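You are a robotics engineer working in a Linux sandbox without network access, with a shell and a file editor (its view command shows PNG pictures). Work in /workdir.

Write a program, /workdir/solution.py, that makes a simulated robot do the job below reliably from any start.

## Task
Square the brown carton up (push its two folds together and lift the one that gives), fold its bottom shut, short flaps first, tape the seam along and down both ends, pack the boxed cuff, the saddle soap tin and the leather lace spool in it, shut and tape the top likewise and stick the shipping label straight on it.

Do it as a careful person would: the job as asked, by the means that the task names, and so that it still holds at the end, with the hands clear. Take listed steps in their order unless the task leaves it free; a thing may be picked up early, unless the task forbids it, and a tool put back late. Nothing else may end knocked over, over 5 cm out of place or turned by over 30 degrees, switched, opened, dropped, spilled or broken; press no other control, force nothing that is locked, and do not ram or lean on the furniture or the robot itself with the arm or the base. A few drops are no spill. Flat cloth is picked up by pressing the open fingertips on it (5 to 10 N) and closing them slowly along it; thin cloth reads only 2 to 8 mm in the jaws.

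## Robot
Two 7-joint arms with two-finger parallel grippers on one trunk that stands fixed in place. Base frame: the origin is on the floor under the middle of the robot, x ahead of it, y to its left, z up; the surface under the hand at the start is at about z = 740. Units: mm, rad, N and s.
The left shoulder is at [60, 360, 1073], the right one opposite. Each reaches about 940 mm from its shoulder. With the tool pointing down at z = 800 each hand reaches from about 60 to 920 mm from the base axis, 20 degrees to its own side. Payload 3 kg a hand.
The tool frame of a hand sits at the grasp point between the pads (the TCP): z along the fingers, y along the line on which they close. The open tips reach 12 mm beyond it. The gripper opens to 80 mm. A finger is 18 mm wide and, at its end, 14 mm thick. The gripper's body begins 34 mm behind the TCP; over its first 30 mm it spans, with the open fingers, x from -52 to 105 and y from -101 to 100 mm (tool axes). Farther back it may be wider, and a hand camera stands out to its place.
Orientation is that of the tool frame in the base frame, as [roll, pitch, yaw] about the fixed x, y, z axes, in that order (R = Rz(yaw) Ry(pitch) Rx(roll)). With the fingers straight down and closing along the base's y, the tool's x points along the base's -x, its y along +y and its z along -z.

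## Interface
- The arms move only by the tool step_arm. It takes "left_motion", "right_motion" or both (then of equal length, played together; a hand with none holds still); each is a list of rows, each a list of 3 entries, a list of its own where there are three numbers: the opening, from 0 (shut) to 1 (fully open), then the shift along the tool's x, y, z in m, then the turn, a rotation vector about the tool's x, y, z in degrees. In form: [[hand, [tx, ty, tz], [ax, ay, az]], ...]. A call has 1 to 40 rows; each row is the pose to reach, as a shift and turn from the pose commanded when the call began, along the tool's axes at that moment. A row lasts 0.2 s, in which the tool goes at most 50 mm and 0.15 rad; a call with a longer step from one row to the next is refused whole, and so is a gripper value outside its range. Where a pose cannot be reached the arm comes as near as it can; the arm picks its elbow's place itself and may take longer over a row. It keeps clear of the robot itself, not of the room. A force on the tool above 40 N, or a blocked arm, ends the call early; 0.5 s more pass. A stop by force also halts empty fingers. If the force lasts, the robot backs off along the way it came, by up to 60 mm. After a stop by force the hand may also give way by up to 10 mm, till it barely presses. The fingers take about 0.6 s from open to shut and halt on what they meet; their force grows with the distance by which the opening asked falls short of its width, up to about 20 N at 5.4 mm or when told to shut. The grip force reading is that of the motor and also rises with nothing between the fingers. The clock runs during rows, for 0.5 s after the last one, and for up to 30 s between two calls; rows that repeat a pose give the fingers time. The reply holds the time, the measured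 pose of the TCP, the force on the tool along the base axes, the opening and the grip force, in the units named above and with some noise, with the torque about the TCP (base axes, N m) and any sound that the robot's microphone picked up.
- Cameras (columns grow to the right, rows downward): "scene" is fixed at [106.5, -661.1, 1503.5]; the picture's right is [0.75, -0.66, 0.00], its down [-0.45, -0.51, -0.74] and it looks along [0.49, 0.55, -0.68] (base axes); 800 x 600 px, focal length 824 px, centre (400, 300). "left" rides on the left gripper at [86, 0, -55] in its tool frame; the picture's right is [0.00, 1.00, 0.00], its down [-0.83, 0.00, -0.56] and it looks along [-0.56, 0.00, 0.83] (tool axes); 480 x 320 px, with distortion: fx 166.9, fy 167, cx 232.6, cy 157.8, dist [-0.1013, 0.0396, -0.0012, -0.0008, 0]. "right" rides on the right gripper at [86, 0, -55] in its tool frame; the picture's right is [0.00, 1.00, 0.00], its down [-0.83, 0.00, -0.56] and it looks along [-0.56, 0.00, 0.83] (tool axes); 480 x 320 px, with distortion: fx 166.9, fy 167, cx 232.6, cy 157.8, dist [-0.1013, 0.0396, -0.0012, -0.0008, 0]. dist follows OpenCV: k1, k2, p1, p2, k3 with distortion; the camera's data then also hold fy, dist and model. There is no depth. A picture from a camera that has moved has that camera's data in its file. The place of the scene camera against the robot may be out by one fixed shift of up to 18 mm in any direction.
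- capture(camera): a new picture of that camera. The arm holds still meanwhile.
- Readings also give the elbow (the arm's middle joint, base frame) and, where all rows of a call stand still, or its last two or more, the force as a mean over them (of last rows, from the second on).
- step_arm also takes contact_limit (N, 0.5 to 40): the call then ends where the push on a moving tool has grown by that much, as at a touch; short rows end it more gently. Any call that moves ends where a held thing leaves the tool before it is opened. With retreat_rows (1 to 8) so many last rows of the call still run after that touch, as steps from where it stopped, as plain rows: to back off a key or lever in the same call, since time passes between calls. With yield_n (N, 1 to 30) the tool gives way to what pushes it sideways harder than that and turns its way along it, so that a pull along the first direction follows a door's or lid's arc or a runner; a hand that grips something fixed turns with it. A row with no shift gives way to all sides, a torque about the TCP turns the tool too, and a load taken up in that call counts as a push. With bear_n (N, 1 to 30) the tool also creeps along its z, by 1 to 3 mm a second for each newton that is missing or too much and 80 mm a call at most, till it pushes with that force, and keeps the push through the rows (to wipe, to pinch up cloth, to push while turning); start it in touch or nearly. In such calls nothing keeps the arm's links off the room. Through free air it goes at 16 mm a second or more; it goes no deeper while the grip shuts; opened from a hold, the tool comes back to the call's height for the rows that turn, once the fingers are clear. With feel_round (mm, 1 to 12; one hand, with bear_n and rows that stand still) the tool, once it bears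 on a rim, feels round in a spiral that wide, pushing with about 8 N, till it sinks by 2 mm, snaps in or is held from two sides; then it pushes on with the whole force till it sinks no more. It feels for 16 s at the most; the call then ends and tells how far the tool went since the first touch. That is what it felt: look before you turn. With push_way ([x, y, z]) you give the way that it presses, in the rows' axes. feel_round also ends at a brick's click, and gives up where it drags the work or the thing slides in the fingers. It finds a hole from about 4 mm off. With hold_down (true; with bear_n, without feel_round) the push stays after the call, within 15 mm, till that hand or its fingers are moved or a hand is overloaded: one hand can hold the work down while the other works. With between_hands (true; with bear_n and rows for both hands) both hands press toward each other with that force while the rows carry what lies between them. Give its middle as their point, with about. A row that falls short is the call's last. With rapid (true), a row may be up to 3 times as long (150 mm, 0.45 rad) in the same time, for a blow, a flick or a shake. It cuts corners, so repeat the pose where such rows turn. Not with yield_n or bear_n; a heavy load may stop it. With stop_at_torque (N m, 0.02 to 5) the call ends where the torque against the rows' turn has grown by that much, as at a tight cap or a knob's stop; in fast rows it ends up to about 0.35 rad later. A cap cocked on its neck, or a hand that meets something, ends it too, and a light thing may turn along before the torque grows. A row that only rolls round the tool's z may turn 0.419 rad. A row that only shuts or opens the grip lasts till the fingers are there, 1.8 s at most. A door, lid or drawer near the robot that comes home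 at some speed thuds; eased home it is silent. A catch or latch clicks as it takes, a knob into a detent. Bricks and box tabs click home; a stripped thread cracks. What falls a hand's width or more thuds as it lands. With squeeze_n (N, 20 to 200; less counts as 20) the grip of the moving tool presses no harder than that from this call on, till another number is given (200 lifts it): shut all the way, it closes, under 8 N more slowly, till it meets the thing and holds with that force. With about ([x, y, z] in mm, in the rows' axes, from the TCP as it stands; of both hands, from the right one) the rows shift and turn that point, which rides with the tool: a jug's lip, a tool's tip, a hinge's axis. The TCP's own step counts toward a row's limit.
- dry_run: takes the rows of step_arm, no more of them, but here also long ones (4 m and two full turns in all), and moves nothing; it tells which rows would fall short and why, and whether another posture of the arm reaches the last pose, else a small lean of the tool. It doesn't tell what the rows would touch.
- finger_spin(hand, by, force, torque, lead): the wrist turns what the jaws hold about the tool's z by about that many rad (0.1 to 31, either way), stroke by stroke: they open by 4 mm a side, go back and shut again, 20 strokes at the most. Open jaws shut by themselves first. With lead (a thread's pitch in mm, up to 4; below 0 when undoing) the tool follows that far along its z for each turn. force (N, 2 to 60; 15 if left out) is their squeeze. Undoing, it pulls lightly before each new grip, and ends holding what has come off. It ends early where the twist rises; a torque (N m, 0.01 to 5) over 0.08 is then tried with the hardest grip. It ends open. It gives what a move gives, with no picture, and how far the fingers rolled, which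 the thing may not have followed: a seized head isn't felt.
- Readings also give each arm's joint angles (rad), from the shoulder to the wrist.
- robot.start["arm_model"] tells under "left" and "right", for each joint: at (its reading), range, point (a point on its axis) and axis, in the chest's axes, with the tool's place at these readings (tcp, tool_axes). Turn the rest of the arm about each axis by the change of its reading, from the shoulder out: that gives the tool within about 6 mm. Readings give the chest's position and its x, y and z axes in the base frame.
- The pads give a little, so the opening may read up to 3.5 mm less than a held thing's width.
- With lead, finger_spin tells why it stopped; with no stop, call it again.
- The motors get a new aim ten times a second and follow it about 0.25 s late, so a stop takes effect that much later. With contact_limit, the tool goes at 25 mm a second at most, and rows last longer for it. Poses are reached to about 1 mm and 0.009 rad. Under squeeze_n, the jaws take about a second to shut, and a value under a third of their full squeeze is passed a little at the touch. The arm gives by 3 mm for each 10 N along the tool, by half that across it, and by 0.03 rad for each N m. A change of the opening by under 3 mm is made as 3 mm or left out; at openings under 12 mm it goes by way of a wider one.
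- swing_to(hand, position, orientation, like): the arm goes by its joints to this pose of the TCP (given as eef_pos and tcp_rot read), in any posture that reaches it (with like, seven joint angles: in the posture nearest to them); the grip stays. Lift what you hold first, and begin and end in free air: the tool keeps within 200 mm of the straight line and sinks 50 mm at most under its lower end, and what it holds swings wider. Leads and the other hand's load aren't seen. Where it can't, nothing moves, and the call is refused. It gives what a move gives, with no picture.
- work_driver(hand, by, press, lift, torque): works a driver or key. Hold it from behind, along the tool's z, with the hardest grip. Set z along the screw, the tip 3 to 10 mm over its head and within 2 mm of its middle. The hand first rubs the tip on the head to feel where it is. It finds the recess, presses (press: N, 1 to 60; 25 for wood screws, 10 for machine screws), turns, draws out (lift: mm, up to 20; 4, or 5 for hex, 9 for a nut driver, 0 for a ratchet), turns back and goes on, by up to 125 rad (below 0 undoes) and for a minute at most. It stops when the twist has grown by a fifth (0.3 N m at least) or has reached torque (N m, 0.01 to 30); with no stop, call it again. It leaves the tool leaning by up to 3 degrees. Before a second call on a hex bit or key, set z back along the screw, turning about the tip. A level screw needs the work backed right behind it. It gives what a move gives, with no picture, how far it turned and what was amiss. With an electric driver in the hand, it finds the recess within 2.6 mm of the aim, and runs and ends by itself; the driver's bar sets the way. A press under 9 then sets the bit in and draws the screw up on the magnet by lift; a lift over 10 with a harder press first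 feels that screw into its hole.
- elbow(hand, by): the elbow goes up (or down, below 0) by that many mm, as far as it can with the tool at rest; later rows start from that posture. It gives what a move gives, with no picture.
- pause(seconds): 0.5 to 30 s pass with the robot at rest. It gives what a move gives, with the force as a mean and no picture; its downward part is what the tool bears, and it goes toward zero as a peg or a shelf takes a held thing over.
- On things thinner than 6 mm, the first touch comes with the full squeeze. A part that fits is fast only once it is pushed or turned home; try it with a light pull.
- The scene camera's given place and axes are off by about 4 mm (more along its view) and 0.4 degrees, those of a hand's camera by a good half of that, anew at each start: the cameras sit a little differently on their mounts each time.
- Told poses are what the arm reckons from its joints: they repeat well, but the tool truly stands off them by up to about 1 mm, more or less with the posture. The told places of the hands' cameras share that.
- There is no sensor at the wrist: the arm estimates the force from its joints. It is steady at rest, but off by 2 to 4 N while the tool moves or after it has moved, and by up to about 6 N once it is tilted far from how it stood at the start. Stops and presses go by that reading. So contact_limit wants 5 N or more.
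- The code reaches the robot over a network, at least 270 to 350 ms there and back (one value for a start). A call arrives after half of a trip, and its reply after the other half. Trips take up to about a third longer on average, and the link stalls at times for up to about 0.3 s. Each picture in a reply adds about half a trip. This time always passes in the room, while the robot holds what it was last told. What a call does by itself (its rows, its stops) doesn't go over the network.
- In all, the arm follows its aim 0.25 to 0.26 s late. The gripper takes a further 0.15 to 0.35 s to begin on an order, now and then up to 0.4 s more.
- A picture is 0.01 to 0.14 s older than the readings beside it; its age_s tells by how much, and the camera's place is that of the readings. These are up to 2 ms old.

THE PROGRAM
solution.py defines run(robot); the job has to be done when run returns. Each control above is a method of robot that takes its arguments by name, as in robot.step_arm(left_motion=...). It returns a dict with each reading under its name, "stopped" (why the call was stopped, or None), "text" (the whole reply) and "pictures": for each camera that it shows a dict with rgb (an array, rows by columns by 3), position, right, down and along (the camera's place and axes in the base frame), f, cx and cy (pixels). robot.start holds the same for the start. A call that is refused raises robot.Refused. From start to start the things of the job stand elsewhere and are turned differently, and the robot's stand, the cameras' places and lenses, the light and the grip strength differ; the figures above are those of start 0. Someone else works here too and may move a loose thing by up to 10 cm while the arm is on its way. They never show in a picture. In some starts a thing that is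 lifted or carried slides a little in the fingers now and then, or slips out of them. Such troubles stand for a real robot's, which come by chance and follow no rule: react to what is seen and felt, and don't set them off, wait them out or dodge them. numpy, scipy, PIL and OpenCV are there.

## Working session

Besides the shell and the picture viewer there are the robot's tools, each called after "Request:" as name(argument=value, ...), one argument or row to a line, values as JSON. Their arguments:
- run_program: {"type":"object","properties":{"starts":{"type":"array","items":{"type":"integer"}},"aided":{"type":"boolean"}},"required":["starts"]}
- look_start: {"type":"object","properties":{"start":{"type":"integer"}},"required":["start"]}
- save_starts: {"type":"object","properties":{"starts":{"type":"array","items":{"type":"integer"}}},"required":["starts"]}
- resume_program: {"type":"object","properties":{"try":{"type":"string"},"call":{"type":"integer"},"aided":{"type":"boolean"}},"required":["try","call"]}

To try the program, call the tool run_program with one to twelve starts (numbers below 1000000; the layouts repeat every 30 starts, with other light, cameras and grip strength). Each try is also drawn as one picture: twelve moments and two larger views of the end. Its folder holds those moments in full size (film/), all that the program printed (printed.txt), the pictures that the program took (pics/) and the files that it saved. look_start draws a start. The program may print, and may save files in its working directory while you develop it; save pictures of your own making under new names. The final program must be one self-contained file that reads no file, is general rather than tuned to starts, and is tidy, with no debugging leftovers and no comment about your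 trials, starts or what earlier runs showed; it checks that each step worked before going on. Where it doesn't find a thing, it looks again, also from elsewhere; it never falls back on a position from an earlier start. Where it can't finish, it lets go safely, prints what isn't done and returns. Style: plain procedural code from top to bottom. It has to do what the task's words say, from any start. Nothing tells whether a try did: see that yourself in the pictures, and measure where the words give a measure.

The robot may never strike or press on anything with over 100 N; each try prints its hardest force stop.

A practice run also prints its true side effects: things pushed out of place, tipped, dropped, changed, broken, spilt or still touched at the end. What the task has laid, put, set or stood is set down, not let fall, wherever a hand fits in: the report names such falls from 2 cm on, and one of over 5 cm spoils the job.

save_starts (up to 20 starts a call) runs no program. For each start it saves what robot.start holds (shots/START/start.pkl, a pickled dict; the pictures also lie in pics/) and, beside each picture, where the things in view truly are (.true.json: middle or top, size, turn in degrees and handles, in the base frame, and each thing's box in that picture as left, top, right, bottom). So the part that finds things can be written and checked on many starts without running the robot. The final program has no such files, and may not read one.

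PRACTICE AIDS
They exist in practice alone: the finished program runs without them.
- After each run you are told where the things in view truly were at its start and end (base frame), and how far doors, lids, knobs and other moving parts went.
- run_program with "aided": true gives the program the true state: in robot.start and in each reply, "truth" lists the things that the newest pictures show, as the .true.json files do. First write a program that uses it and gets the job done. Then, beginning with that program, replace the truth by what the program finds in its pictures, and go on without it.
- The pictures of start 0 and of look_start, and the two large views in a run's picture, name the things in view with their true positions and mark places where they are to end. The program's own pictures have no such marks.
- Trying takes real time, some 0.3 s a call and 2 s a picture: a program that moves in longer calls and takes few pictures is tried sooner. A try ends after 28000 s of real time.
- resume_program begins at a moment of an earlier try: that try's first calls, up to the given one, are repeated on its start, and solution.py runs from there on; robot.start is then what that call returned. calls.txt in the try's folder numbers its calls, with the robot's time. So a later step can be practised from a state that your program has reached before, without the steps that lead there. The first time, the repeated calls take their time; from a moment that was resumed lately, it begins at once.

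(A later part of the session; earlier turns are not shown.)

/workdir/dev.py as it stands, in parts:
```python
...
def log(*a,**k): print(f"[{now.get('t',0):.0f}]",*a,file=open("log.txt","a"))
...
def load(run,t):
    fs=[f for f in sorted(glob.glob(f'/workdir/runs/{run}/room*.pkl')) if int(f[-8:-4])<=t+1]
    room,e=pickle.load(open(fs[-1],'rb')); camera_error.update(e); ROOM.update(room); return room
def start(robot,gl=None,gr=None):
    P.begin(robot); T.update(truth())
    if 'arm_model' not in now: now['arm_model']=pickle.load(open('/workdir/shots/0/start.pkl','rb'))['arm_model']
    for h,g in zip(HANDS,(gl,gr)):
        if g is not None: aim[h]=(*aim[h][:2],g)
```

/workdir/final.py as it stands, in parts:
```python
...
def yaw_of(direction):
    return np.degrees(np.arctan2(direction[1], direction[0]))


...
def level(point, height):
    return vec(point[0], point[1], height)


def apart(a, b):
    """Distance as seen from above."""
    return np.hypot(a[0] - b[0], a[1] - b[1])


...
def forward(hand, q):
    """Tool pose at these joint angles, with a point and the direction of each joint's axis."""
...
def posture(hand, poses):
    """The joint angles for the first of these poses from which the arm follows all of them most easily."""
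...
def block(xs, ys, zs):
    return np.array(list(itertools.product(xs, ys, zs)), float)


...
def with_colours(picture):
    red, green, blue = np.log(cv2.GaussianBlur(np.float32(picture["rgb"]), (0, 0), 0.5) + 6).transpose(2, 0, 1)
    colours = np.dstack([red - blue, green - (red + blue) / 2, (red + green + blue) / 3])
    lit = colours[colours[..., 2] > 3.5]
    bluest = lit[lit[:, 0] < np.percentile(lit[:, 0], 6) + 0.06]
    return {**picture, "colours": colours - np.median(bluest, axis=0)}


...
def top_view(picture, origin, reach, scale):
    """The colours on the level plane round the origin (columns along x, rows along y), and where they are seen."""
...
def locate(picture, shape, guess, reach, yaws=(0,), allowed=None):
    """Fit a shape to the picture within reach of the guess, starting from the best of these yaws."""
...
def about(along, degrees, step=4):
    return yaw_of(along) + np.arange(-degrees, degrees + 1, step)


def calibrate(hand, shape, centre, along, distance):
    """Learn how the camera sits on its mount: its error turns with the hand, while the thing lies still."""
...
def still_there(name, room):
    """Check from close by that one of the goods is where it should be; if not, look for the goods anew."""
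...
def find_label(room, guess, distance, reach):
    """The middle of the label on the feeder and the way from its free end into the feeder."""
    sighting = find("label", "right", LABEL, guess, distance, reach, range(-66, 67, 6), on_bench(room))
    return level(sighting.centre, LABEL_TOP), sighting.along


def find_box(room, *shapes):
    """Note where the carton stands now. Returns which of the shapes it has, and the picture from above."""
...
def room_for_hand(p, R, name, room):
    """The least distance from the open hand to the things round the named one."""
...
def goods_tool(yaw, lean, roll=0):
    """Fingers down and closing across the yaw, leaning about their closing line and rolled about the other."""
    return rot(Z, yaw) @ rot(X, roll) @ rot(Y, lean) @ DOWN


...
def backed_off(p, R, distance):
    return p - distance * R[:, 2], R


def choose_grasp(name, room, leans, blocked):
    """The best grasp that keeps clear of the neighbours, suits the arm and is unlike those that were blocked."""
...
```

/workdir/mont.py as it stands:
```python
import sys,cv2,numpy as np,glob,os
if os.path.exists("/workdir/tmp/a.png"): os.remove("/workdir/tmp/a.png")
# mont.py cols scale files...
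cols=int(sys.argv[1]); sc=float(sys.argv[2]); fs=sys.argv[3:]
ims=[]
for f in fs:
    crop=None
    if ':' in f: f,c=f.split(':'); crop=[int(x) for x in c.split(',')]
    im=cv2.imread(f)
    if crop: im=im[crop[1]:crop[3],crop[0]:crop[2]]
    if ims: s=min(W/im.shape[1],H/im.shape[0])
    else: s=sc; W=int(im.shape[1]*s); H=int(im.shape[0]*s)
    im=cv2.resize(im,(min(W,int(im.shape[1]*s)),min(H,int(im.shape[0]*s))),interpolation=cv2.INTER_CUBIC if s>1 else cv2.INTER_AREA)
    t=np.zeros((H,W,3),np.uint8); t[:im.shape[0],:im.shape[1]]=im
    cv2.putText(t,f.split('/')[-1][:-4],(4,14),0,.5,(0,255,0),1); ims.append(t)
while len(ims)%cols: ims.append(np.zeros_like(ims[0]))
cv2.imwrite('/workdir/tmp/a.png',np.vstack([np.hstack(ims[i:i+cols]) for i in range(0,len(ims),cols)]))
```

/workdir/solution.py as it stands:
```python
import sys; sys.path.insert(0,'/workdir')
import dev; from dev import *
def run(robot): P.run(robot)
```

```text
truly, at the end (base frame, mm): brown carton middle [436.0, -4.0, 792.0], turned 180.0 degrees; shipping label middle [436.0, 38.0, 845.0], turned -90.0 degrees; red tape gun middle [337.0, -356.0, 769.0], turned 88.0 degrees; label feeder middle [524.0, -381.0, 777.0], turned -71.0 degrees; brown carton back top flap middle [430.0, 111.0, 843.0], turned to 90.2 degrees (shut 90.0, open 0.0); brown carton back wall middle [430.0, 150.0, 792.0], turned to 92.5 degrees (shut 90.0, open 0.0); brown carton right top flap middle [364.0, 75.0, 837.0], turned to 92.5 degrees (shut 90.0, open 0.0); brown carton left top flap middle [502.0, 71.0, 838.0], turned to 91.7 degrees (shut 90.0, open 0.0); brown carton front top flap middle [436.0, 34.0, 843.0], turned to 90.3 degrees (shut 90.0, open 0.0); brown carton right wall middle [326.0, 73.0, 792.0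], turned to 87.5 degrees (shut 90.0, open 0.0)
truly, parts that move: brown carton back bottom flap turns from 90 (shut) to 0 (open) degrees: 0 at the start, -0.3 to 90.4 on the way, 90 at the end; brown carton back wall turns from 90 (shut) to 0 (open) degrees: 178 at the start, 45 to 178 on the way, 92.5 at the end; brown carton right bottom flap turns from 90 (shut) to 0 (open) degrees: -0 at the start, -0 to 154.2 on the way, 90.5 at the end; brown carton right wall turns from 90 (shut) to 0 (open) degrees: 2 at the start, 2 to 135 on the way, 87.5 at the end; brown carton back top flap turns from 90 (shut) to 0 (open) degrees: 0 at the start, -67.5 to 90.4 on the way, 90.2 at the end; brown carton front bottom flap turns from 90 (shut) to 0 (open) degrees: 0 at the start, 0 to 90.4 on the way, 90 at the end; brown carton right top flap turns from 90 (shut) to 0 (open) degrees: -0 at the start, -1.3 to 152.5 on the way, 92.5 at the end; brown carton left bottom flap turns from 90 (shut) to 0 (open) degrees: 0 at the start, 0 to 153 on the way, 89.8 at the end
The carton is packed, taped and labelled.

start 410: the program ran to its end; ended at 1420 s after 615 calls; force stops 0; side effects: none; picture: runs/124_start410/film.png
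truly, at the start (base frame, mm): brown carton middle [421.0, 139.0, 742.0], turned -91.0 degrees; boxed cuff middle [342.0, 428.0, 758.0], turned 31.0 degrees; brown carton inside top [377.0, 140.0, 818.0], turned -91.0 degrees; saddle soap tin middle [400.0, 315.0, 753.0], turned 53.0 degrees; leather lace spool middle [571.0, 292.0, 758.0], turned 176.0 degrees; shipping label middle [547.0, -240.0, 815.0], turned -86.0 degrees; carton leaflet middle [791.0, 25.0, 873.0], turned -93.0 degrees; brown carton back top flap middle [507.0, -12.0, 751.0], turned to 0.0 degrees (shut 90.0, open 0.0); label feeder middle [573.0, -239.0, 777.0], turned -86.0 degrees; brown carton back wall middle [418.0, -11.0, 751.0], turned to 178.0 degrees (shut 90.0, open 0.0); brown carton front top flap middle [510.0, 137.0, 742.0], turned to 0.0 degrees (shut 90.0, open 0.0); brown carton left top flap middle [507.0, 168.0, 748.0], turned to 0.0 degrees (shut 90.0, open 0.0); brown carton left wall middle [422.0, 169.0, 748.0], turned to 2.0 degrees (shut 90.0, open 0.0); brown carton back bottom flap middle [330.0, -9.0, 751.0], turned to 0.0 degrees (shut 90.0, open 0.0); card bundle middle [790.0, 475.0, 761.0], turned -90.0 degrees
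truly, at the end (base frame, mm): brown carton middle [493.0, 100.0, 792.0], turned 179.0 degrees; shipping label middle [492.0, 146.0, 845.0], turned -90.0 degrees; brown carton left top flap middle [560.0, 174.0, 839.0], turned to 90.2 degrees (shut 90.0, open 0.0); brown carton front top flap middle [493.0, 138.0, 843.0], turned to 90.3 degrees (shut 90.0, open 0.0); brown carton back top flap middle [488.0, 215.0, 843.0], turned to 90.2 degrees (shut 90.0, open 0.0); brown carton right top flap middle [422.0, 179.0, 837.0], turned to 92.5 degrees (shut 90.0, open 0.0); brown carton left wall middle [598.0, 175.0, 792.0], turned to 87.5 degrees (shut 90.0, open 0.0); brown carton back wall middle [489.0, 254.0, 792.0], turned to 92.5 degrees (shut 90.0, open 0.0); red tape gun middle [413.0, -381.0, 769.0], turned 85.0 degrees; brown carton right wall middle [384.0, 179.0, 792.0], turned to 87.5 degrees (shut 90.0, open 0.0); label feeder middle [573.0, -239.0, 777.0], turned -86.0 degrees; carton leaflet middle [791.0, 25.0, 873.0], turned -93.0 degrees
truly, parts that move: brown carton back top flap turns from 90 (shut) to 0 (open) degrees: 0 at the start, -66.9 to 90.4 on the way, 90.2 at the end; brown carton back wall turns from 90 (shut) to 0 (open) degrees: 178 at the start, 45 to 178 on the way, 92.5 at the end; brown carton front top flap turns from 90 (shut) to 0 (open) degrees: 0 at the start, -65.9 to 90.4 on the way, 90.3 at the end; brown carton left top flap turns from 90 (shut) to 0 (open) degrees: 0 at the start, -1.5 to 148.8 on the way, 90.2 at the end; brown carton left wall turns from 90 (shut) to 0 (open) degrees: 2 at the start, 2 to 135 on the way, 87.5 at the end; brown carton back bottom flap turns from 90 (shut) to 0 (open) degrees: 0 at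 the start, -0.3 to 90.4 on the way, 90 at the end; brown carton left bottom flap turns from 90 (shut) to 0 (open) degrees: 0 at the start, 0 to 152.4 on the way, 89.7 at the end; brown carton front bottom flap turns from 90 (shut) to 0 (open) degrees: 0 at the start, 0 to 90.4 on the way, 90 at the end
Stopped: the label is not on the carton. Not done: label it.

start 411: the program ran to its end; ended at 1465 s after 647 calls; force stops 0; side effects: none; picture: runs/124_start411/film.png
truly, at the start (base frame, mm): boxed cuff middle [391.0, 284.0, 758.0], turned -90.0 degrees; brown carton inside top [514.0, 176.0, 818.0], turned -136.0 degrees; saddle soap tin middle [500.0, 396.0, 753.0], turned 49.0 degrees; leather lace spool middle [600.0, 338.0, 758.0], turned -174.0 degrees; shipping label middle [637.0, -308.0, 815.0], turned -75.0 degrees; brown carton back top flap middle [498.0, -24.0, 751.0], turned to 0.0 degrees (shut 90.0, open 0.0); brown carton left bottom flap middle [508.0, 226.0, 748.0], turned to 0.0 degrees (shut 90.0, open 0.0); brown carton back wall middle [437.0, 41.0, 751.0], turned to 178.0 degrees (shut 90.0, open 0.0); brown carton front bottom flap middle [484.0, 208.0, 742.0], turned to 0.0 degrees (shut 90.0, open 0.0); brown carton left wall middle [567.0, 165.0, 748.0], turned to 2.0 degrees (shut 90.0, open 0.0); brown carton back bottom flap middle [375.0, 105.0, 751.0], turned to 0.0 degrees (shut 90.0, open 0.0); brown carton front top flap middle [606.0, 80.0, 742.0], turned to 0.0 degrees (shut 90.0, open 0.0); brown carton left top flap middle [625.0, 103.0, 748.0], turned to 0.0 degrees (shut 90.0, open 0.0); red tape gun middle [456.0, -368.0, 769.0], turned 71.0 degrees; label feeder middle [662.0, -302.0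, 777.0], turned -75.0 degrees; carton leaflet middle [838.0, 17.0, 873.0], turned -101.0 degrees
truly, at the end (base frame, mm): brown carton middle [493.0, 37.0, 792.0], turned 179.0 degrees; shipping label middle [492.0, 84.0, 845.0], turned -89.0 degrees; red tape gun middle [460.0, -369.0, 769.0], turned 74.0 degrees; brown carton back top flap middle [488.0, 153.0, 843.0], turned to 90.2 degrees (shut 90.0, open 0.0); brown carton back wall middle [488.0, 191.0, 792.0], turned to 92.5 degrees (shut 90.0, open 0.0); brown carton right top flap middle [422.0, 116.0, 837.0], turned to 93.2 degrees (shut 90.0, open 0.0); brown carton right wall middle [384.0, 115.0, 792.0], turned to 87.5 degrees (shut 90.0, open 0.0); brown carton left top flap middle [559.0, 112.0, 839.0], turned to 90.1 degrees (shut 90.0, open 0.0); brown carton front top flap middle [494.0, 76.0, 843.0], turned to 90.3 degrees (shut 90.0, open 0.0); label feeder middle [662.0, -302.0, 777.0], turned -75.0 degrees
truly, parts that move: brown carton back top flap turns from 90 (shut) to 0 (open) degrees: 0 at the start, -68.3 to 90.4 on the way, 90.2 at the end; brown carton left bottom flap turns from 90 (shut) to 0 (open) degrees: 0 at the start, 0 to 153.5 on the way, 90 at the end; brown carton back wall turns from 90 (shut) to 0 (open) degrees: 178 at the start, 45 to 178 on the way, 92.5 at the end; brown carton front bottom flap turns from 90 (shut) to 0 (open) degrees: 0 at the start, 0 to 90.4 on the way, 90 at the end; brown carton left wall turns from 90 (shut) to 0 (open) degrees: 2 at the start, 2 to 135 on the way, 87.5 at the end; brown carton back bottom flap turns from 90 (shut) to 0 (open) degrees: 0 at the start, -0.3 to 90.4 on the way, 90 at the end; brown carton front top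 flap turns from 90 (shut) to 0 (open) degrees: 0 at the start, -66.6 to 90.4 on the way, 90.3 at the end; brown carton left top flap turns from 90 (shut) to 0 (open) degrees: 0 at the start, -1.1 to 148.4 on the way, 90.1 at the end
The carton is packed, taped and labelled.
```

```bash
cd /workdir; cp tmp/final_119.py solution.py; awk -F'[][]' '$2>=900' runs/124_start400/log.txt | cut -c1-200; echo; awk -F'[][]' '$2>=780' runs/124_start406/log.txt | cut -c1-220; echo; tail -4 runs/124_start410/log.txt | cut -c1-200; grep -h "label on box" runs/124_start*/log.txt runs/116_start*/log.txt | awk '{printf "%s ", $NF}'; ls runs/124_start400/v*.png | tail -14; ls runs/124_start410/v*.png | tail -1
```

```text
[918] in: L e=[0, 0, 1] F=[0, 0, 1] g=52.3 R e=[0, 0, 0] F=[0, 0, -1] g=64.0 
[920] down 0.5: L e=[0, 0, 0] F=[0, 0, 2] g=52.3 R e=[0, 0, 0] F=[0, 0, 0] g=64.0 
[932] box 0 [0.85]
[932] see box [494.  72.] -1.6 err [ 1.9 -0.4] 0.0 btf=-38 bw=92 fbf=90 ftf=-38 lbf=91 ltf=-2 lw=88 rtf=0 rw=88
[932] inside saddle soap tin [ -1. -42.   0.] 0.91
[938] see leather lace spool [592. 453.] 0.0 err [ 3.4 -1.8] 
[951] !! ['set_down_inside:1474', 'pack_one:1525'] stopped in row 4 (left hand): the held thing left the tool; the commanded pose is now the  []
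[963] box 0 [0.85]
[963] see box [495.  71.] -1.7 err [ 2.3 -0.8] -0.1 btf=-38 bw=92 fbf=90 ftf=-38 lbf=91 ltf=-2 lw=88 rtf=0 rw=88
[963] inside leather lace spool [ 33. -43.   0.] 0.03
[968] fallen? [532. 418. 740.] 0.92 False
[1003] fallen? [463. 478. 740.] 0.86 False
[1043] see leather lace spool [486. 460.] 0.0 err [ 2.8 -0.9] 
[1055] !! ['set_down_inside:1474', 'pack_one:1525'] stopped in row 8 (left hand): the held thing left the tool; the commanded pose is now the  []
[1068] box 0 [0.84]
[1068] see box [495.  72.] -1.7 err [ 2.4 -0.3] -0.1 btf=-38 bw=92 fbf=90 ftf=-38 lbf=91 ltf=-2 lw=88 rtf=0 rw=88
[1068] inside leather lace spool [ 29. -45.   0.] 0.09
[1073] fallen? [458. 345. 740.] 0.92 False
[1085] !! ['stand_spool_up:887', 'find_goods:636'] stopped (left hand): the arm was blocked (forearm on something outside); the commanded pos []
[1085] cramped left ['stand_spool_up:887', 'find_goods:636'] [ 0.9 -0.7 -0.8  2.3 -0.6  1.5 -1.2] wall 103
[1087] !! ['stand_spool_up:887', 'find_goods:636'] stopped in row 4 (left hand): the arm was blocked (forearm on something outside); the comm []
[1090] cramped left ['grip:238', 'let_go:1680'] [ 1.  -0.7 -0.9  2.3 -0.6  1.4 -1.5] wall 90

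[786] top [0.92 0.89]
[786] box 1 [0.82 0.89]
[786] see box [469.  70.] -1.1 err [-0.1 -0.2] -0.1 btf=1 bw=92 ftf=0 lbf=91 ltf=0 lw=88 rtf=0 rw=88
[830] top [0.9  0.61]
[830] box 0 [0.9 0.6]
[830] see box [469.  69.] -1.1 err [0.8 0.3] -0.0 bbf=90 btf=-38 bw=92 ftf=-38 ltf=0 lw=88 rtf=0 rw=88
[836] see boxed cuff [542. 555.] -0.9 err [-0.5 -0.1] 0.1 
[852] !! ['set_down_inside:1474', 'pack_one:1525'] None [' 31 (row 31: joint 5, 6 at its end (1 is at the shoulder); short by 18.0 mm and 0.105 rad)']
[858] !! ['rise:258', 'set_down_inside:1478'] None [' row 3 (row 3: joint 5, 6 at its end (1 is at the shoulder); short by 24.0 mm and 0.0 rad)']
[860] !! ['set_down_inside:1478', 'pack_one:1525'] None ['row 3 (row 3: joint 5, 6 at its end (1 is at the shoulder); short by 11.0 mm and 0.07 rad)']
[892] !! ['rise:258', 'let_go:1681'] None [' row 8 (row 8: joint 5, 6 at its end (1 is at the shoulder); short by 20.0 mm and 0.0 rad)']

[1405] see gun [ 428. -422.] 84.4 err [ 2.7 -0.2] -0.6 
[1411] box 0 [0.61]
[1411] see box [493. 177.] -1.0 err [ 1.7 -0.3] 0.1 btf=90 bw=92 ftf=90 lbf=90 ltf=90 lw=88 rtf=92 rw=88
[1411] label on box [  0. -29.] -0.3 0.34
0.68 0.71 0.76 0.75 0.73 0.75 0.8 0.77 0.34 0.64 0.77 0.85 0.78 0.65 0.73 0.83 0.76 0.84 0.81 runs/124_start400/v58_find_box.png
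runs/124_start400/v59_still_there.png
runs/124_start400/v60_find_box.png
runs/124_start400/v61_still_there.png
runs/124_start400/v62_find_box.png
runs/124_start400/v63_find_goods.png
runs/124_start400/v64_stand_spool_up.png
runs/124_start400/v65_find_goods.png
runs/124_start400/v66_stand_spool_up.png
runs/124_start400/v67_find_goods.png
runs/124_start400/v68_still_there.png
runs/124_start400/v69_find_box.png
runs/124_start400/v70_find_goods.png
runs/124_start400/v71_stand_spool_up.png
runs/124_start410/v80_find_box.png
```

```bash
cd /workdir; A=runs/124_start400; python mont.py 3 0.95 $A/v63*.png $A/v64*.png $A/v65*.png $A/v66*.png $A/v70*.png runs/124_start410/v80_find_box.png; grep "box 0\|box 1" runs/124_start410/log.txt | cut -c1-60 | tr '\n' ' '; cat tmp/off.py
```

```text
[285] box 0 [0.84 0.47] [294] box 0 [0.88 0.11] [346] box 1 [0.27 0.85] [403] box 0 [0.81 0.42] [432] box 0 [0.8] [468] box 0 [0.85 0.24] [640] box 0 [0.88 0.74] [671] box 0 [0.89 0.78] [723] box 1 [0.7  0.85] [732] box 0 [0.87 0.75] [782] box 1 [0.82 0.89] [826] box 0 [0.9 0.6] [870] box 0 [0.85] [914] box 0 [0.86] [957] box 0 [0.86] [987] box 0 [0.82] [1046] box 0 [0.82 0.71] [1075] box 0 [0.88] [1116] box 0 [0.91 0.41] [1293] box 0 [0.9  0.87] [1411] box 0 [0.61] import sys; sys.path.insert(0,'/workdir')
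import os; os.chdir('/workdir/tmp')
import dev; from dev import *
now.update(pickle.load(open('/workdir/shots/0/start.pkl','rb')))
```

View /workdir/tmp/a.png

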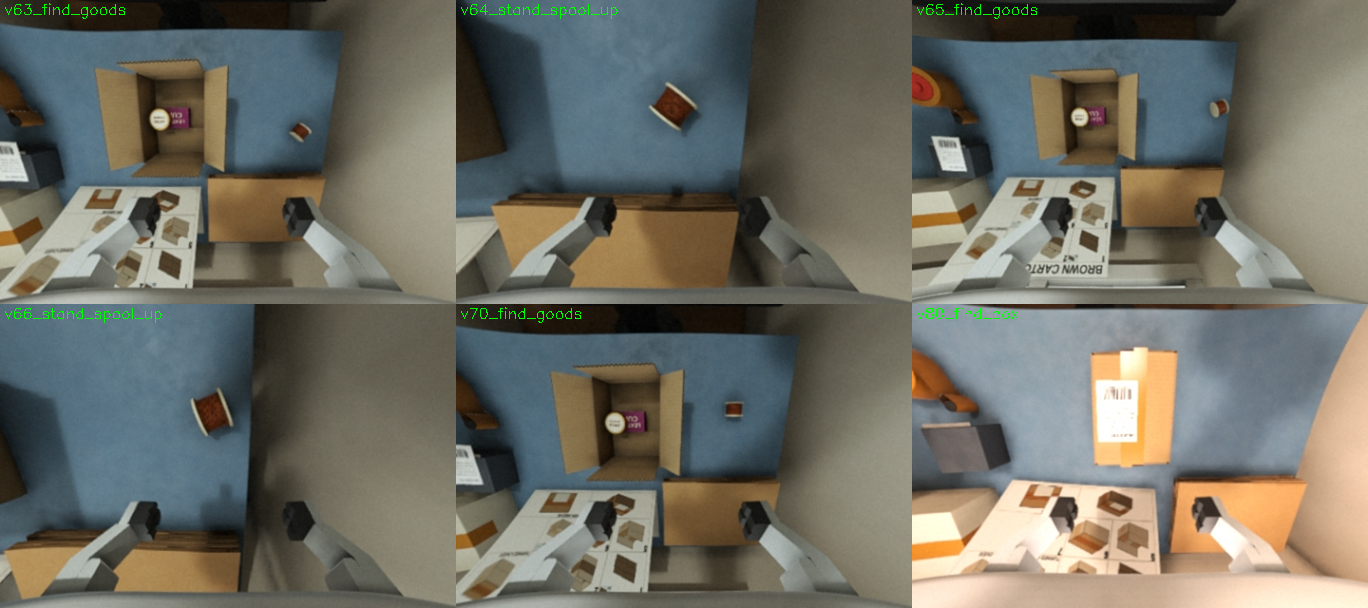

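```bash
cd /workdir/tmp; cat > t406.py <<'EOF'
from off import *
import re
now.update(pickle.load(open('/workdir/shots/16/start.pkl','rb')))
room=load('124_start406',830); print({k:room[k] for k in('front','left','spot','goods','box')})
p,R,lean=choose_grasp(CUFF,room,(28,),[]); print(p,R.round(2),yaw_of(R[:,1])-90, room_for_hand(p,R,CUFF,room))
for yaw in(-1,179):
  for roll in(0,-15,15):
    for d in(10,3):
        q=level(p,TABLE+36-d); Q=goods_tool(yaw,28,roll); c,j=posture('left',[backed_off(q,Q,110),(q,Q)]); print(yaw,roll,d,round(room_for_hand(q,Q,CUFF,room),1),round(c,2),j.round(1))
d=json.load(open(sorted(glob.glob('/workdir/runs/124_start406/v*still_there.json'))[-1])); print(np.round(d['tcp'][0]),np.round(d['tcp'][1],2))
print(now['arm_model']['left']['range'])
EOF
python t406.py; tail -22 ../runs/124_start406/calls.txt | tr '\n' ';'
```

```text
{'front': np.float64(216.0), 'left': np.float64(616.0), 'spot': array([470.,  70., 740.]), 'goods': {'boxed cuff': (array([543.42839182, 556.51721626, 740.        ]), array([ 0.99993069, -0.01177383,  0.        ])), 'saddle soap tin': (array([300.93994623, 554.53299348, 740.        ]), array([1., 0., 0.])), 'leather lace spool': (array([416.94105444, 567.18124281, 740.        ]), array([1., 0., 0.]))}, 'box': (array([468.7831089 ,  69.25797025, 740.        ]), array([ 0.99981115, -0.01943379,  0.        ]))}
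[543.42839182 556.51721626 766.        ] [[ 0.88 -0.01  0.47]
 [-0.01 -1.   -0.01]
 [ 0.47  0.   -0.88]] -180.67460632585983 35.56938821297491
-1 0 10 4.5 0.0 [-0.3  0.6 -0.   1.7 -0.2  1.3 -0.2]
-1 0 3 6.4 0.0 [-0.3  0.6 -0.   1.7 -0.2  1.3 -0.2]
-1 -15 10 4.4 0.0 [-0.4  0.7  0.   1.6  0.   1.4 -0.5]
-1 -15 3 6.0 0.0 [-0.4  0.7  0.   1.6  0.   1.4 -0.5]
-1 15 10 4.5 0.0 [-0.2  0.6 -0.   1.8 -0.4  1.2  0. ]
-1 15 3 6.1 0.0 [-0.2  0.6 -0.   1.8 -0.4  1.2  0. ]
179 0 10 35.6 0.02 [-0.3  0.2 -0.   2.5  1.6  0.2  1.2]
179 0 3 36.9 0.02 [-0.3  0.2 -0.   2.5  1.6  0.2  1.3]
179 -15 10 35.5 0.29 [ 0.1  0.3 -0.6  2.8 -0.3 -0.4 -3.3]
179 -15 3 36.7 0.27 [ 0.2  0.2 -0.6  2.8 -0.3 -0.4 -3.3]
179 15 10 10.1 0.01 [-0.5  0.2  0.   2.5  1.3  0.5  1.5]
179 15 3 10.1 0.01 [-0.5  0.2  0.   2.5  1.3  0.5  1.5]
[492. 558. 863.] [[ 0.88 -0.01  0.47]
 [-0.01 -1.   -0.  ]
 [ 0.47 -0.   -0.88]]
[[-2.86234, 2.86234], [-1.72788, 1.72788], [-2.86234, 2.86234], [0.10472, 3.03687], [-2.86234, 2.86234], [-0.57596, 3.12414], [-3.64774, 2.07694]]
372 825.8 s step_arm;373 826.3 s capture;374 828.8 s swing_to;375 830.1 s step_arm;376 830.5 s capture;377 834.1 s swing_to;378 835.8 s step_arm;379 836.2 s capture;380 837.8 s step_arm;381 840.9 s step_arm;382 843.5 s step_arm;383 845.2 s step_arm;384 852.3 s step_arm;385 855.7 s step_arm;386 857.7 s step_arm;387 859.7 s step_arm;388 868.6 s step_arm;389 878.2 s step_arm;390 887.0 s step_arm;391 889.7 s step_arm;392 892.5 s step_arm;393 895.0 s step_arm;
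```

```bash
cd /workdir; grep -H cramped runs/124_start*/log.txt runs/116_start*/log.txt runs/109_start*/log.txt | awk '$NF<175' | sed -E 's/runs\/([0-9]+_start[0-9]+)\/log.txt:/\1 /' | cut -c1-150; cat > tmp/t400.py <<'EOF'
from off import *
now.update(pickle.load(open('/workdir/shots/10/start.pkl','rb')))
p=vec(458,345,765)
for yaw in (-90,-45,0,45,90):
  for lean in (-20,-12,0,20,28,34):
    R=goods_tool(yaw,lean); b=backed_off(p,R,110)
    c,q=posture('left',[(level(b[0],970),R),b,(p,R)])
    print(yaw,lean,round(c,2),q.round(1),forward('left',q)[2][3].round())
EOF
cd tmp; python t400.py
```

```text
124_start400 [1085] cramped left ['stand_spool_up:887', 'find_goods:636'] [ 0.9 -0.7 -0.8  2.3 -0.6  1.5 -1.2] wall 103
124_start400 [1090] cramped left ['grip:238', 'let_go:1680'] [ 1.  -0.7 -0.9  2.3 -0.6  1.4 -1.5] wall 90
-90 -20 0.01 [-0.2 -0.3 -0.   2.6  0.5  0.9 -2.1] [  60.  360. 1400.]
-90 -12 0.01 [-0.1 -0.3  0.   2.7  0.3  0.8 -1.9] [  51.  358. 1399.]
-90 0 0.02 [ 0.  -0.3 -0.   2.7 -0.   0.8 -1.5] [  47.  360. 1399.]
-90 20 0.0 [ 0.2 -0.2  0.   2.6 -0.4  0.9 -1. ] [  67.  358. 1400.]
-90 28 0.01 [ 0.3 -0.2  0.   2.6 -0.6  1.  -0.9] [  82.  352. 1399.]
-90 34 0.01 [ 0.4 -0.1  0.   2.5 -0.6  1.1 -0.8] [  96.  345. 1397.]
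-45 -20 0.13 [-0.2 -0.5  0.2  2.9  0.7  0.6 -1.4] [  -3.  328. 1392.]
-45 -12 0.09 [-0.1 -0.4  0.1  2.8  0.3  0.6 -1.1] [  12.  349. 1396.]
-45 0 0.02 [ 0.  -0.3 -0.   2.7 -0.   0.8 -0.7] [  47.  360. 1399.]
-45 20 0.0 [ 0.2 -0.1  0.   2.4 -0.2  1.1 -0.5] [ 122.  349. 1393.]
-45 28 0.0 [ 0.2  0.  -0.   2.3 -0.3  1.3 -0.4] [ 154.  339. 1385.]
-45 34 0.0 [ 0.3  0.1 -0.   2.2 -0.3  1.4 -0.4] [ 178.  329. 1376.]
0 -20 0.3 [ 0.3 -0.6 -0.4  3.  -0.5  0.4  0.4] [ -31.  417. 1381.]
0 -12 0.17 [ 0.  -0.5 -0.   2.9 -0.   0.5  0.1] [  -5.  363. 1393.]
0 0 0.02 [ 0.  -0.3 -0.   2.7 -0.   0.8  0. ] [  47.  360. 1399.]
0 20 0.0 [ 0.   0.  -0.   2.3  0.   1.2  0. ] [ 143.  357. 1389.]
0 28 0.0 [0.  0.1 0.  2.1 0.  1.4 0. ] [ 181.  356. 1376.]
0 34 0.0 [0.  0.2 0.  2.  0.  1.5 0. ] [ 210.  356. 1363.]
45 -20 0.37 [ 0.3 -0.4 -0.2  2.9 -0.6  0.6  1.5] [   4.  391. 1393.]
45 -12 0.08 [ 0.2 -0.4 -0.1  2.8 -0.3  0.6  1.2] [  16.  373. 1396.]
45 0 0.02 [ 0.  -0.3 -0.   2.7 -0.   0.8  0.8] [  47.  360. 1399.]
45 20 0.0 [-0.1 -0.1 -0.   2.4  0.2  1.1  0.5] [ 119.  366. 1394.]
45 28 0.0 [-0.2  0.   0.   2.3  0.3  1.3  0.5] [ 151.  375. 1386.]
45 34 0.0 [-0.2  0.1  0.   2.2  0.3  1.4  0.4] [ 174.  383. 1378.]
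90 -20 0.56 [ 2.   1.3 -1.8  2.5  1.   1.3  1.1] [  17.   52. 1174.]
90 -12 0.29 [-0.3 -0.3  0.5  2.7 -0.1  0.8  1.8] [  47.  319. 1397.]
90 0 0.02 [ 0.  -0.3 -0.   2.7 -0.   0.8  1.6] [  47.  360. 1399.]
90 20 0.01 [-0.2 -0.3 -0.   2.6  0.5  0.9  1.1] [  60.  360. 1400.]
90 28 0.01 [-0.3 -0.2  0.   2.6  0.6  1.   0.9] [  74.  364. 1399.]
90 34 0.01 [-0.3 -0.2 -0.   2.6  0.6  1.1  0.8] [  87.  369. 1398.]
```

```bash
cd /workdir; tail -12 runs/124_start400/calls.txt | tr '\n' ';'; cat > tmp/t400.py <<'EOF'
from off import *
now.update(pickle.load(open('/workdir/shots/10/start.pkl','rb')))
p,R,pts,_=forward('left',vec(0.9,-0.7,-0.8,2.3,-0.6,1.5,-1.2)); print(p.round(),R.round(2),pts.round())
d=json.load(open('/workdir/runs/124_start400/v71_stand_spool_up.json')); print(np.round(d['tcp'][0]),np.round(d['tcp'][1],2))
print(posture('left',[tuple(map(np.array,d['tcp']))]))
room=load('124_start400',1070)
p=vec(458,345,765)
def trouble(pose):
    return posture("left", [backed_off(*pose, 110), pose])[0] - min(room_for_hand(*pose, SPOOL, room), 10) / 10
for y in(90,-90):
    taking=(p,goods_tool(y,-12)); print(y,trouble(taking))
    tipped = min(((p + 6 * Z, goods_tool(y + turn, 50)) for turn in (0, -30, 30, -60, 60, -90, 90)), key=trouble)
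    b=backed_off(*taking,110); print(posture('left',[(level(b[0],970),b[1]),b,taking,tipped]))
EOF
cd tmp; python t400.py
```

```text
482 1068.2 s capture;483 1071.3 s swing_to;484 1073.4 s step_arm;485 1073.7 s capture;486 1076.7 s swing_to;487 1078.8 s step_arm;488 1079.2 s capture;489 1081.5 s step_arm;490 1085.2 s swing_to;491 1086.7 s step_arm;492 1089.8 s step_arm;493 1092.5 s step_arm;[ 460.  433. 1142.] [[-0.03  1.   -0.06]
 [ 0.99  0.04  0.14]
 [ 0.14 -0.06 -0.99]] [[  60.  360. 1073.]
 [  60.  360. 1073.]
 [ -67.  519. 1315.]
 [   7.  522. 1352.]
 [ 390.  433. 1356.]
 [ 390.  433. 1356.]
 [ 466.  419. 1241.]]
[522. 345. 895.] [[-0.95 -0.   -0.33]
 [-0.    1.    0.  ]
 [ 0.33  0.   -0.95]]
(np.float64(0.00010349319785259964), array([3.01659136e-02, 1.92299436e-01, 9.00849126e-16, 2.27230372e+00,
       1.03493198e-02, 1.01003904e+00, 2.44361620e-02]))
90 -0.7034961780686007
(np.float64(0.29352682247212375), array([-0.2818976 , -0.30335539,  0.45017744,  2.65743449, -0.10565968,
        0.79297334,  1.79320713]))
-90 -0.9855255356276844
(np.float64(0.5739890708455637), array([-0.09000254, -0.28413555,  0.00672977,  2.66612973,  0.29576152,
        0.79990446, -1.86557157]))
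```

```bash
cd /workdir/tmp; cat > tlab.py <<'EOF'
from off import *
def loadpic(f):
    d=json.load(open(f[:-4]+'.json')); d={k:(np.array(v) if isinstance(v,list) and k not in('truth','tcp') else v) for k,v in d.items()}
    d['rgb']=cv2.imread(f)[:,:,::-1]; d.setdefault('gap',80); return with_colours(d)
if __name__=='__main__':
  for r in sorted(glob.glob('/workdir/runs/124_start*')+glob.glob('/workdir/runs/116_start*')):
    if 'label on box' not in open(r+'/log.txt').read(): continue
    f=sorted(glob.glob(r+'/v*find_box.png'),key=lambda s:int(s.split('/v')[-1].split('_')[0]))[-1]; pic=loadpic(f)
    room=load(r.split('/')[-1],9999); centre,along=room['box']; top=MID_ON_BOTTOM+52
    v=top_view(pic,level(centre,top),130,1)[0]
    def at(xs,ys):
        pts=np.int32(130.5+block(xs,ys,[0])@[along,np.cross(Z,along),Z]); return np.median(v[:,pts[:,1],pts[:,0]],axis=1).round(2)
    print(r[-12:],'card',at(range(-80,81,10),(40,50,60)),'label',at(range(-50,51,5),range(-65,-5,5)),'tape',at(range(-50,51,10),(12,16)),'shine',at((-90,-80),(-10,0,10)), round(locate(pic,SHUT,centre,30,about(along,8)).match,2))
EOF
python tlab.py
```

```text
116_start249 card [0.97 0.06 0.3 ] label [ 0.39 -0.04  0.83] tape [1.48 0.14 0.14] shine [ 0.61 -0.03  0.69] 0.73
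116_start250 card [0.97 0.06 0.17] label [ 0.38 -0.02  0.67] tape [ 1.56  0.16 -0.  ] shine [ 0.64 -0.01  0.55] 0.74
116_start251 card [0.97 0.05 0.25] label [ 0.42 -0.03  0.79] tape [1.51 0.13 0.08] shine [ 0.57 -0.04  0.67] 0.75
116_start252 card [0.89 0.05 0.23] label [ 0.32 -0.06  0.58] tape [1.38 0.16 0.06] shine [ 0.35 -0.04  0.57] 0.68
116_start253 card [0.97 0.06 0.16] label [ 0.33 -0.02  0.71] tape [1.48 0.15 0.  ] shine [ 0.5  -0.02  0.64] 0.69
116_start254 card [0.97 0.06 0.29] label [ 0.31 -0.03  0.83] tape [1.56 0.17 0.1 ] shine [ 0.63 -0.02  0.64] 0.71
116_start255 card [0.96 0.06 0.24] label [ 0.32 -0.02  0.76] tape [1.53 0.18 0.07] shine [ 0.54 -0.02  0.65] 0.7
116_start256 card [0.97 0.05 0.27] label [ 0.39 -0.04  0.81] tape [1.53 0.15 0.09] shine [ 0.64 -0.03  0.62] 0.74
116_start257 card [0.95 0.06 0.34] label [ 0.37 -0.02  0.87] tape [1.52 0.16 0.16] shine [ 0.51 -0.03  0.78] 0.72
124_start401 card [0.92 0.06 0.3 ] label [ 0.26 -0.03  0.72] tape [1.47 0.18 0.12] shine [0.36 0.02 0.69] 0.65
124_start402 card [0.97 0.06 0.25] label [ 0.33 -0.05  0.78] tape [1.48 0.15 0.09] shine [ 0.49 -0.04  0.72] 0.69
124_start403 card [1.   0.06 0.17] label [ 0.32 -0.02  0.78] tape [1.55 0.14 0.01] shine [ 0.51 -0.02  0.71] 0.7
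124_start404 card [0.9  0.04 0.24] label [ 0.39 -0.04  0.66] tape [1.4  0.15 0.08] shine [ 0.51 -0.04  0.6 ] 0.72
124_start405 card [0.96 0.06 0.17] label [ 0.31 -0.04  0.68] tape [1.48 0.14 0.01] shine [ 0.47 -0.02  0.61] 0.69
124_start407 card [0.99 0.05 0.38] label [ 0.43 -0.02  0.95] tape [1.49 0.12 0.23] shine [ 0.57 -0.04  0.86] 0.74
124_start408 card [0.92 0.04 0.25] label [ 0.37 -0.05  0.67] tape [1.47 0.17 0.07] shine [ 0.63 -0.03  0.51] 0.74
124_start409 card [0.94 0.05 0.23] label [ 0.31 -0.03  0.68] tape [1.49 0.15 0.06] shine [ 0.48 -0.02  0.61] 0.69
124_start410 card [0.87 0.07 0.26] label [ 0.16 -0.01  0.59] tape [1.16 0.18 0.13] shine [0.33 0.06 0.53] 0.61
124_start411 card [0.93 0.05 0.26] label [ 0.34 -0.04  0.68] tape [1.15 0.07 0.22] shine [ 0.46 -0.01  0.63] 0.69
```

```bash
cd /workdir/tmp; cat > tlab2.py <<'EOF'
from tlab import *
from multiprocessing import Pool
def one(r):
    out=[]
    for f in sorted(glob.glob(r+'/v*find_label.png')+glob.glob(r+'/v*calibrate.png'),key=lambda s:int(s.split('/v')[-1].split('_')[0])):
        pic=loadpic(f); t={x['name']:x for x in pic['truth'] or []}.get('shipping label')
        if not t or pic['position'][2]>1300 or apart(pic['position'],t['centre'])>200: continue
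        c=level(t['centre'],LABEL_TOP); s=locate(pic,LABEL,c,20,t['yaw']+90+vec(-4,0,4))
        v=top_view(pic,c,20,1)[0]
        out.append(f"{s.match:.2f}({np.median(v[0]):.2f},{np.median(v[2]):.2f})")
    return r[-12:],*out
if __name__=='__main__':
    with Pool(6) as p:
        for x in p.map(one,sorted(glob.glob('/workdir/runs/124_start*')+glob.glob('/workdir/runs/116_start*')+glob.glob('/workdir/runs/108_start*'))): print(*x)
EOF
python tlab2.py
```

```text
108_start211 0.68(0.36,0.54) 0.82(0.35,0.62) 0.78(0.35,0.56) 0.87(0.35,0.74) 0.71(0.34,0.49)
108_start230 0.68(0.28,0.71) 0.74(0.25,0.70) 0.71(0.29,0.78) 0.83(0.32,0.66) 0.81(0.28,0.64) 0.81(0.29,0.64)
108_start236 0.64(0.34,0.87) 0.77(0.29,0.80) 0.80(0.28,0.76) 0.91(0.36,0.79) 0.87(0.32,0.61)
108_start237 0.75(0.35,0.66) 0.68(0.34,0.91) 0.79(0.38,0.57) 0.85(0.40,0.69) 0.77(0.38,0.66)
108_start238 0.78(0.37,0.73) 0.74(0.36,0.98) 0.88(0.38,0.72) 0.89(0.38,0.78) 0.87(0.38,0.67)
108_start239 0.78(0.35,0.74) 0.79(0.33,0.86) 0.85(0.35,0.75) 0.89(0.38,0.74) 0.87(0.36,0.72)
108_start240 0.84(0.41,0.56) 0.86(0.40,0.75) 0.89(0.37,0.73) 0.94(0.42,0.75) 0.88(0.40,0.59)
108_start241 0.80(0.35,0.73) 0.82(0.35,0.79) 0.89(0.36,0.68) 0.91(0.39,0.78) 0.88(0.37,0.72)
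108_start242 0.80(0.31,0.75) 0.82(0.29,0.88) 0.89(0.34,0.75) 0.92(0.35,0.81) 0.83(0.34,0.89)
108_start243 0.77(0.41,0.74) 0.69(0.41,0.89) 0.73(0.41,0.82) 0.79(0.43,0.72) 0.78(0.42,0.66)
116_start249 0.65(0.37,0.88) 0.73(0.37,0.90) 0.70(0.39,0.97) 0.78(0.39,0.93) 0.69(0.39,0.99)
116_start250 0.78(0.37,0.77) 0.73(0.36,1.01) 0.73(0.37,1.15) 0.86(0.39,0.96) 0.91(0.39,0.66)
116_start251 0.81(0.41,0.81) 0.79(0.41,0.90) 0.83(0.41,0.86) 0.91(0.43,0.79) 0.85(0.42,0.81)
116_start252 0.80(0.33,0.67) 0.86(0.33,0.71) 0.87(0.32,0.60) 0.93(0.38,0.70) 0.82(0.33,0.71)
116_start253 0.88(0.29,0.65) 0.89(0.26,0.64) 0.92(0.31,0.62) 0.95(0.37,0.65) 0.89(0.30,0.57)
116_start254 0.73(0.35,0.82) 0.76(0.35,0.89) 0.65(0.36,1.07) 0.86(0.38,0.85) 0.74(0.36,0.94)
116_start255 0.73(0.30,0.75) 0.82(0.27,0.73) 0.59(0.33,1.14) 0.88(0.36,0.81) 0.84(0.33,0.80)
116_start256 0.82(0.39,0.77) 0.80(0.39,0.94) 0.90(0.40,0.78) 0.94(0.41,0.77) 0.87(0.40,0.86)
116_start257 0.83(0.37,0.75) 0.82(0.38,0.84) 0.88(0.38,0.71) 0.89(0.43,0.63) 0.85(0.39,0.80)
116_start258 0.80(0.30,0.53) 0.72(0.25,0.84) 0.85(0.34,0.59) 0.89(0.39,0.74) 0.80(0.29,0.51)
124_start400 0.73(0.33,0.71) 0.69(0.32,0.89) 0.69(0.32,1.05) 0.82(0.38,0.91)
124_start401 0.61(0.30,0.78) 0.68(0.28,0.82) 0.61(0.31,0.99) 0.77(0.35,0.86) 0.69(0.31,0.87)
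124_start402 0.81(0.34,0.79) 0.87(0.27,0.78) 0.90(0.36,0.70) 0.93(0.38,0.71) 0.86(0.30,0.79)
124_start403 0.87(0.36,0.70) 0.90(0.34,0.83) 0.92(0.36,0.68) 0.91(0.40,0.57) 0.92(0.37,0.65)
124_start404 0.75(0.38,0.67) 0.83(0.40,0.83) 0.70(0.36,0.92) 0.91(0.41,0.72) 0.79(0.37,0.78)
124_start405 0.69(0.34,0.75) 0.70(0.36,0.77) 0.58(0.37,1.05) 0.74(0.42,0.74) 0.72(0.38,0.71)
124_start406 0.73(0.37,0.67) 0.76(0.37,0.75) 0.79(0.38,0.81) 0.87(0.40,0.68)
124_start407 0.77(0.41,0.76) 0.77(0.41,0.87) 0.86(0.40,0.68) 0.86(0.43,0.71) 0.83(0.42,0.80)
124_start408 0.82(0.34,0.56) 0.72(0.37,1.01) 0.85(0.36,0.67) 0.86(0.38,0.81) 0.86(0.36,0.60)
124_start409 0.66(0.36,0.77) 0.59(0.37,0.93) 0.55(0.37,1.09) 0.70(0.39,0.97) 0.64(0.38,0.95)
124_start410 0.65(0.25,0.65) 0.72(0.25,0.66) 0.67(0.25,0.72) 0.78(0.30,0.63) 0.75(0.25,0.63)
124_start411 0.74(0.30,0.68) 0.79(0.31,0.80) 0.83(0.30,0.58) 0.89(0.38,0.67) 0.88(0.35,0.63)
```

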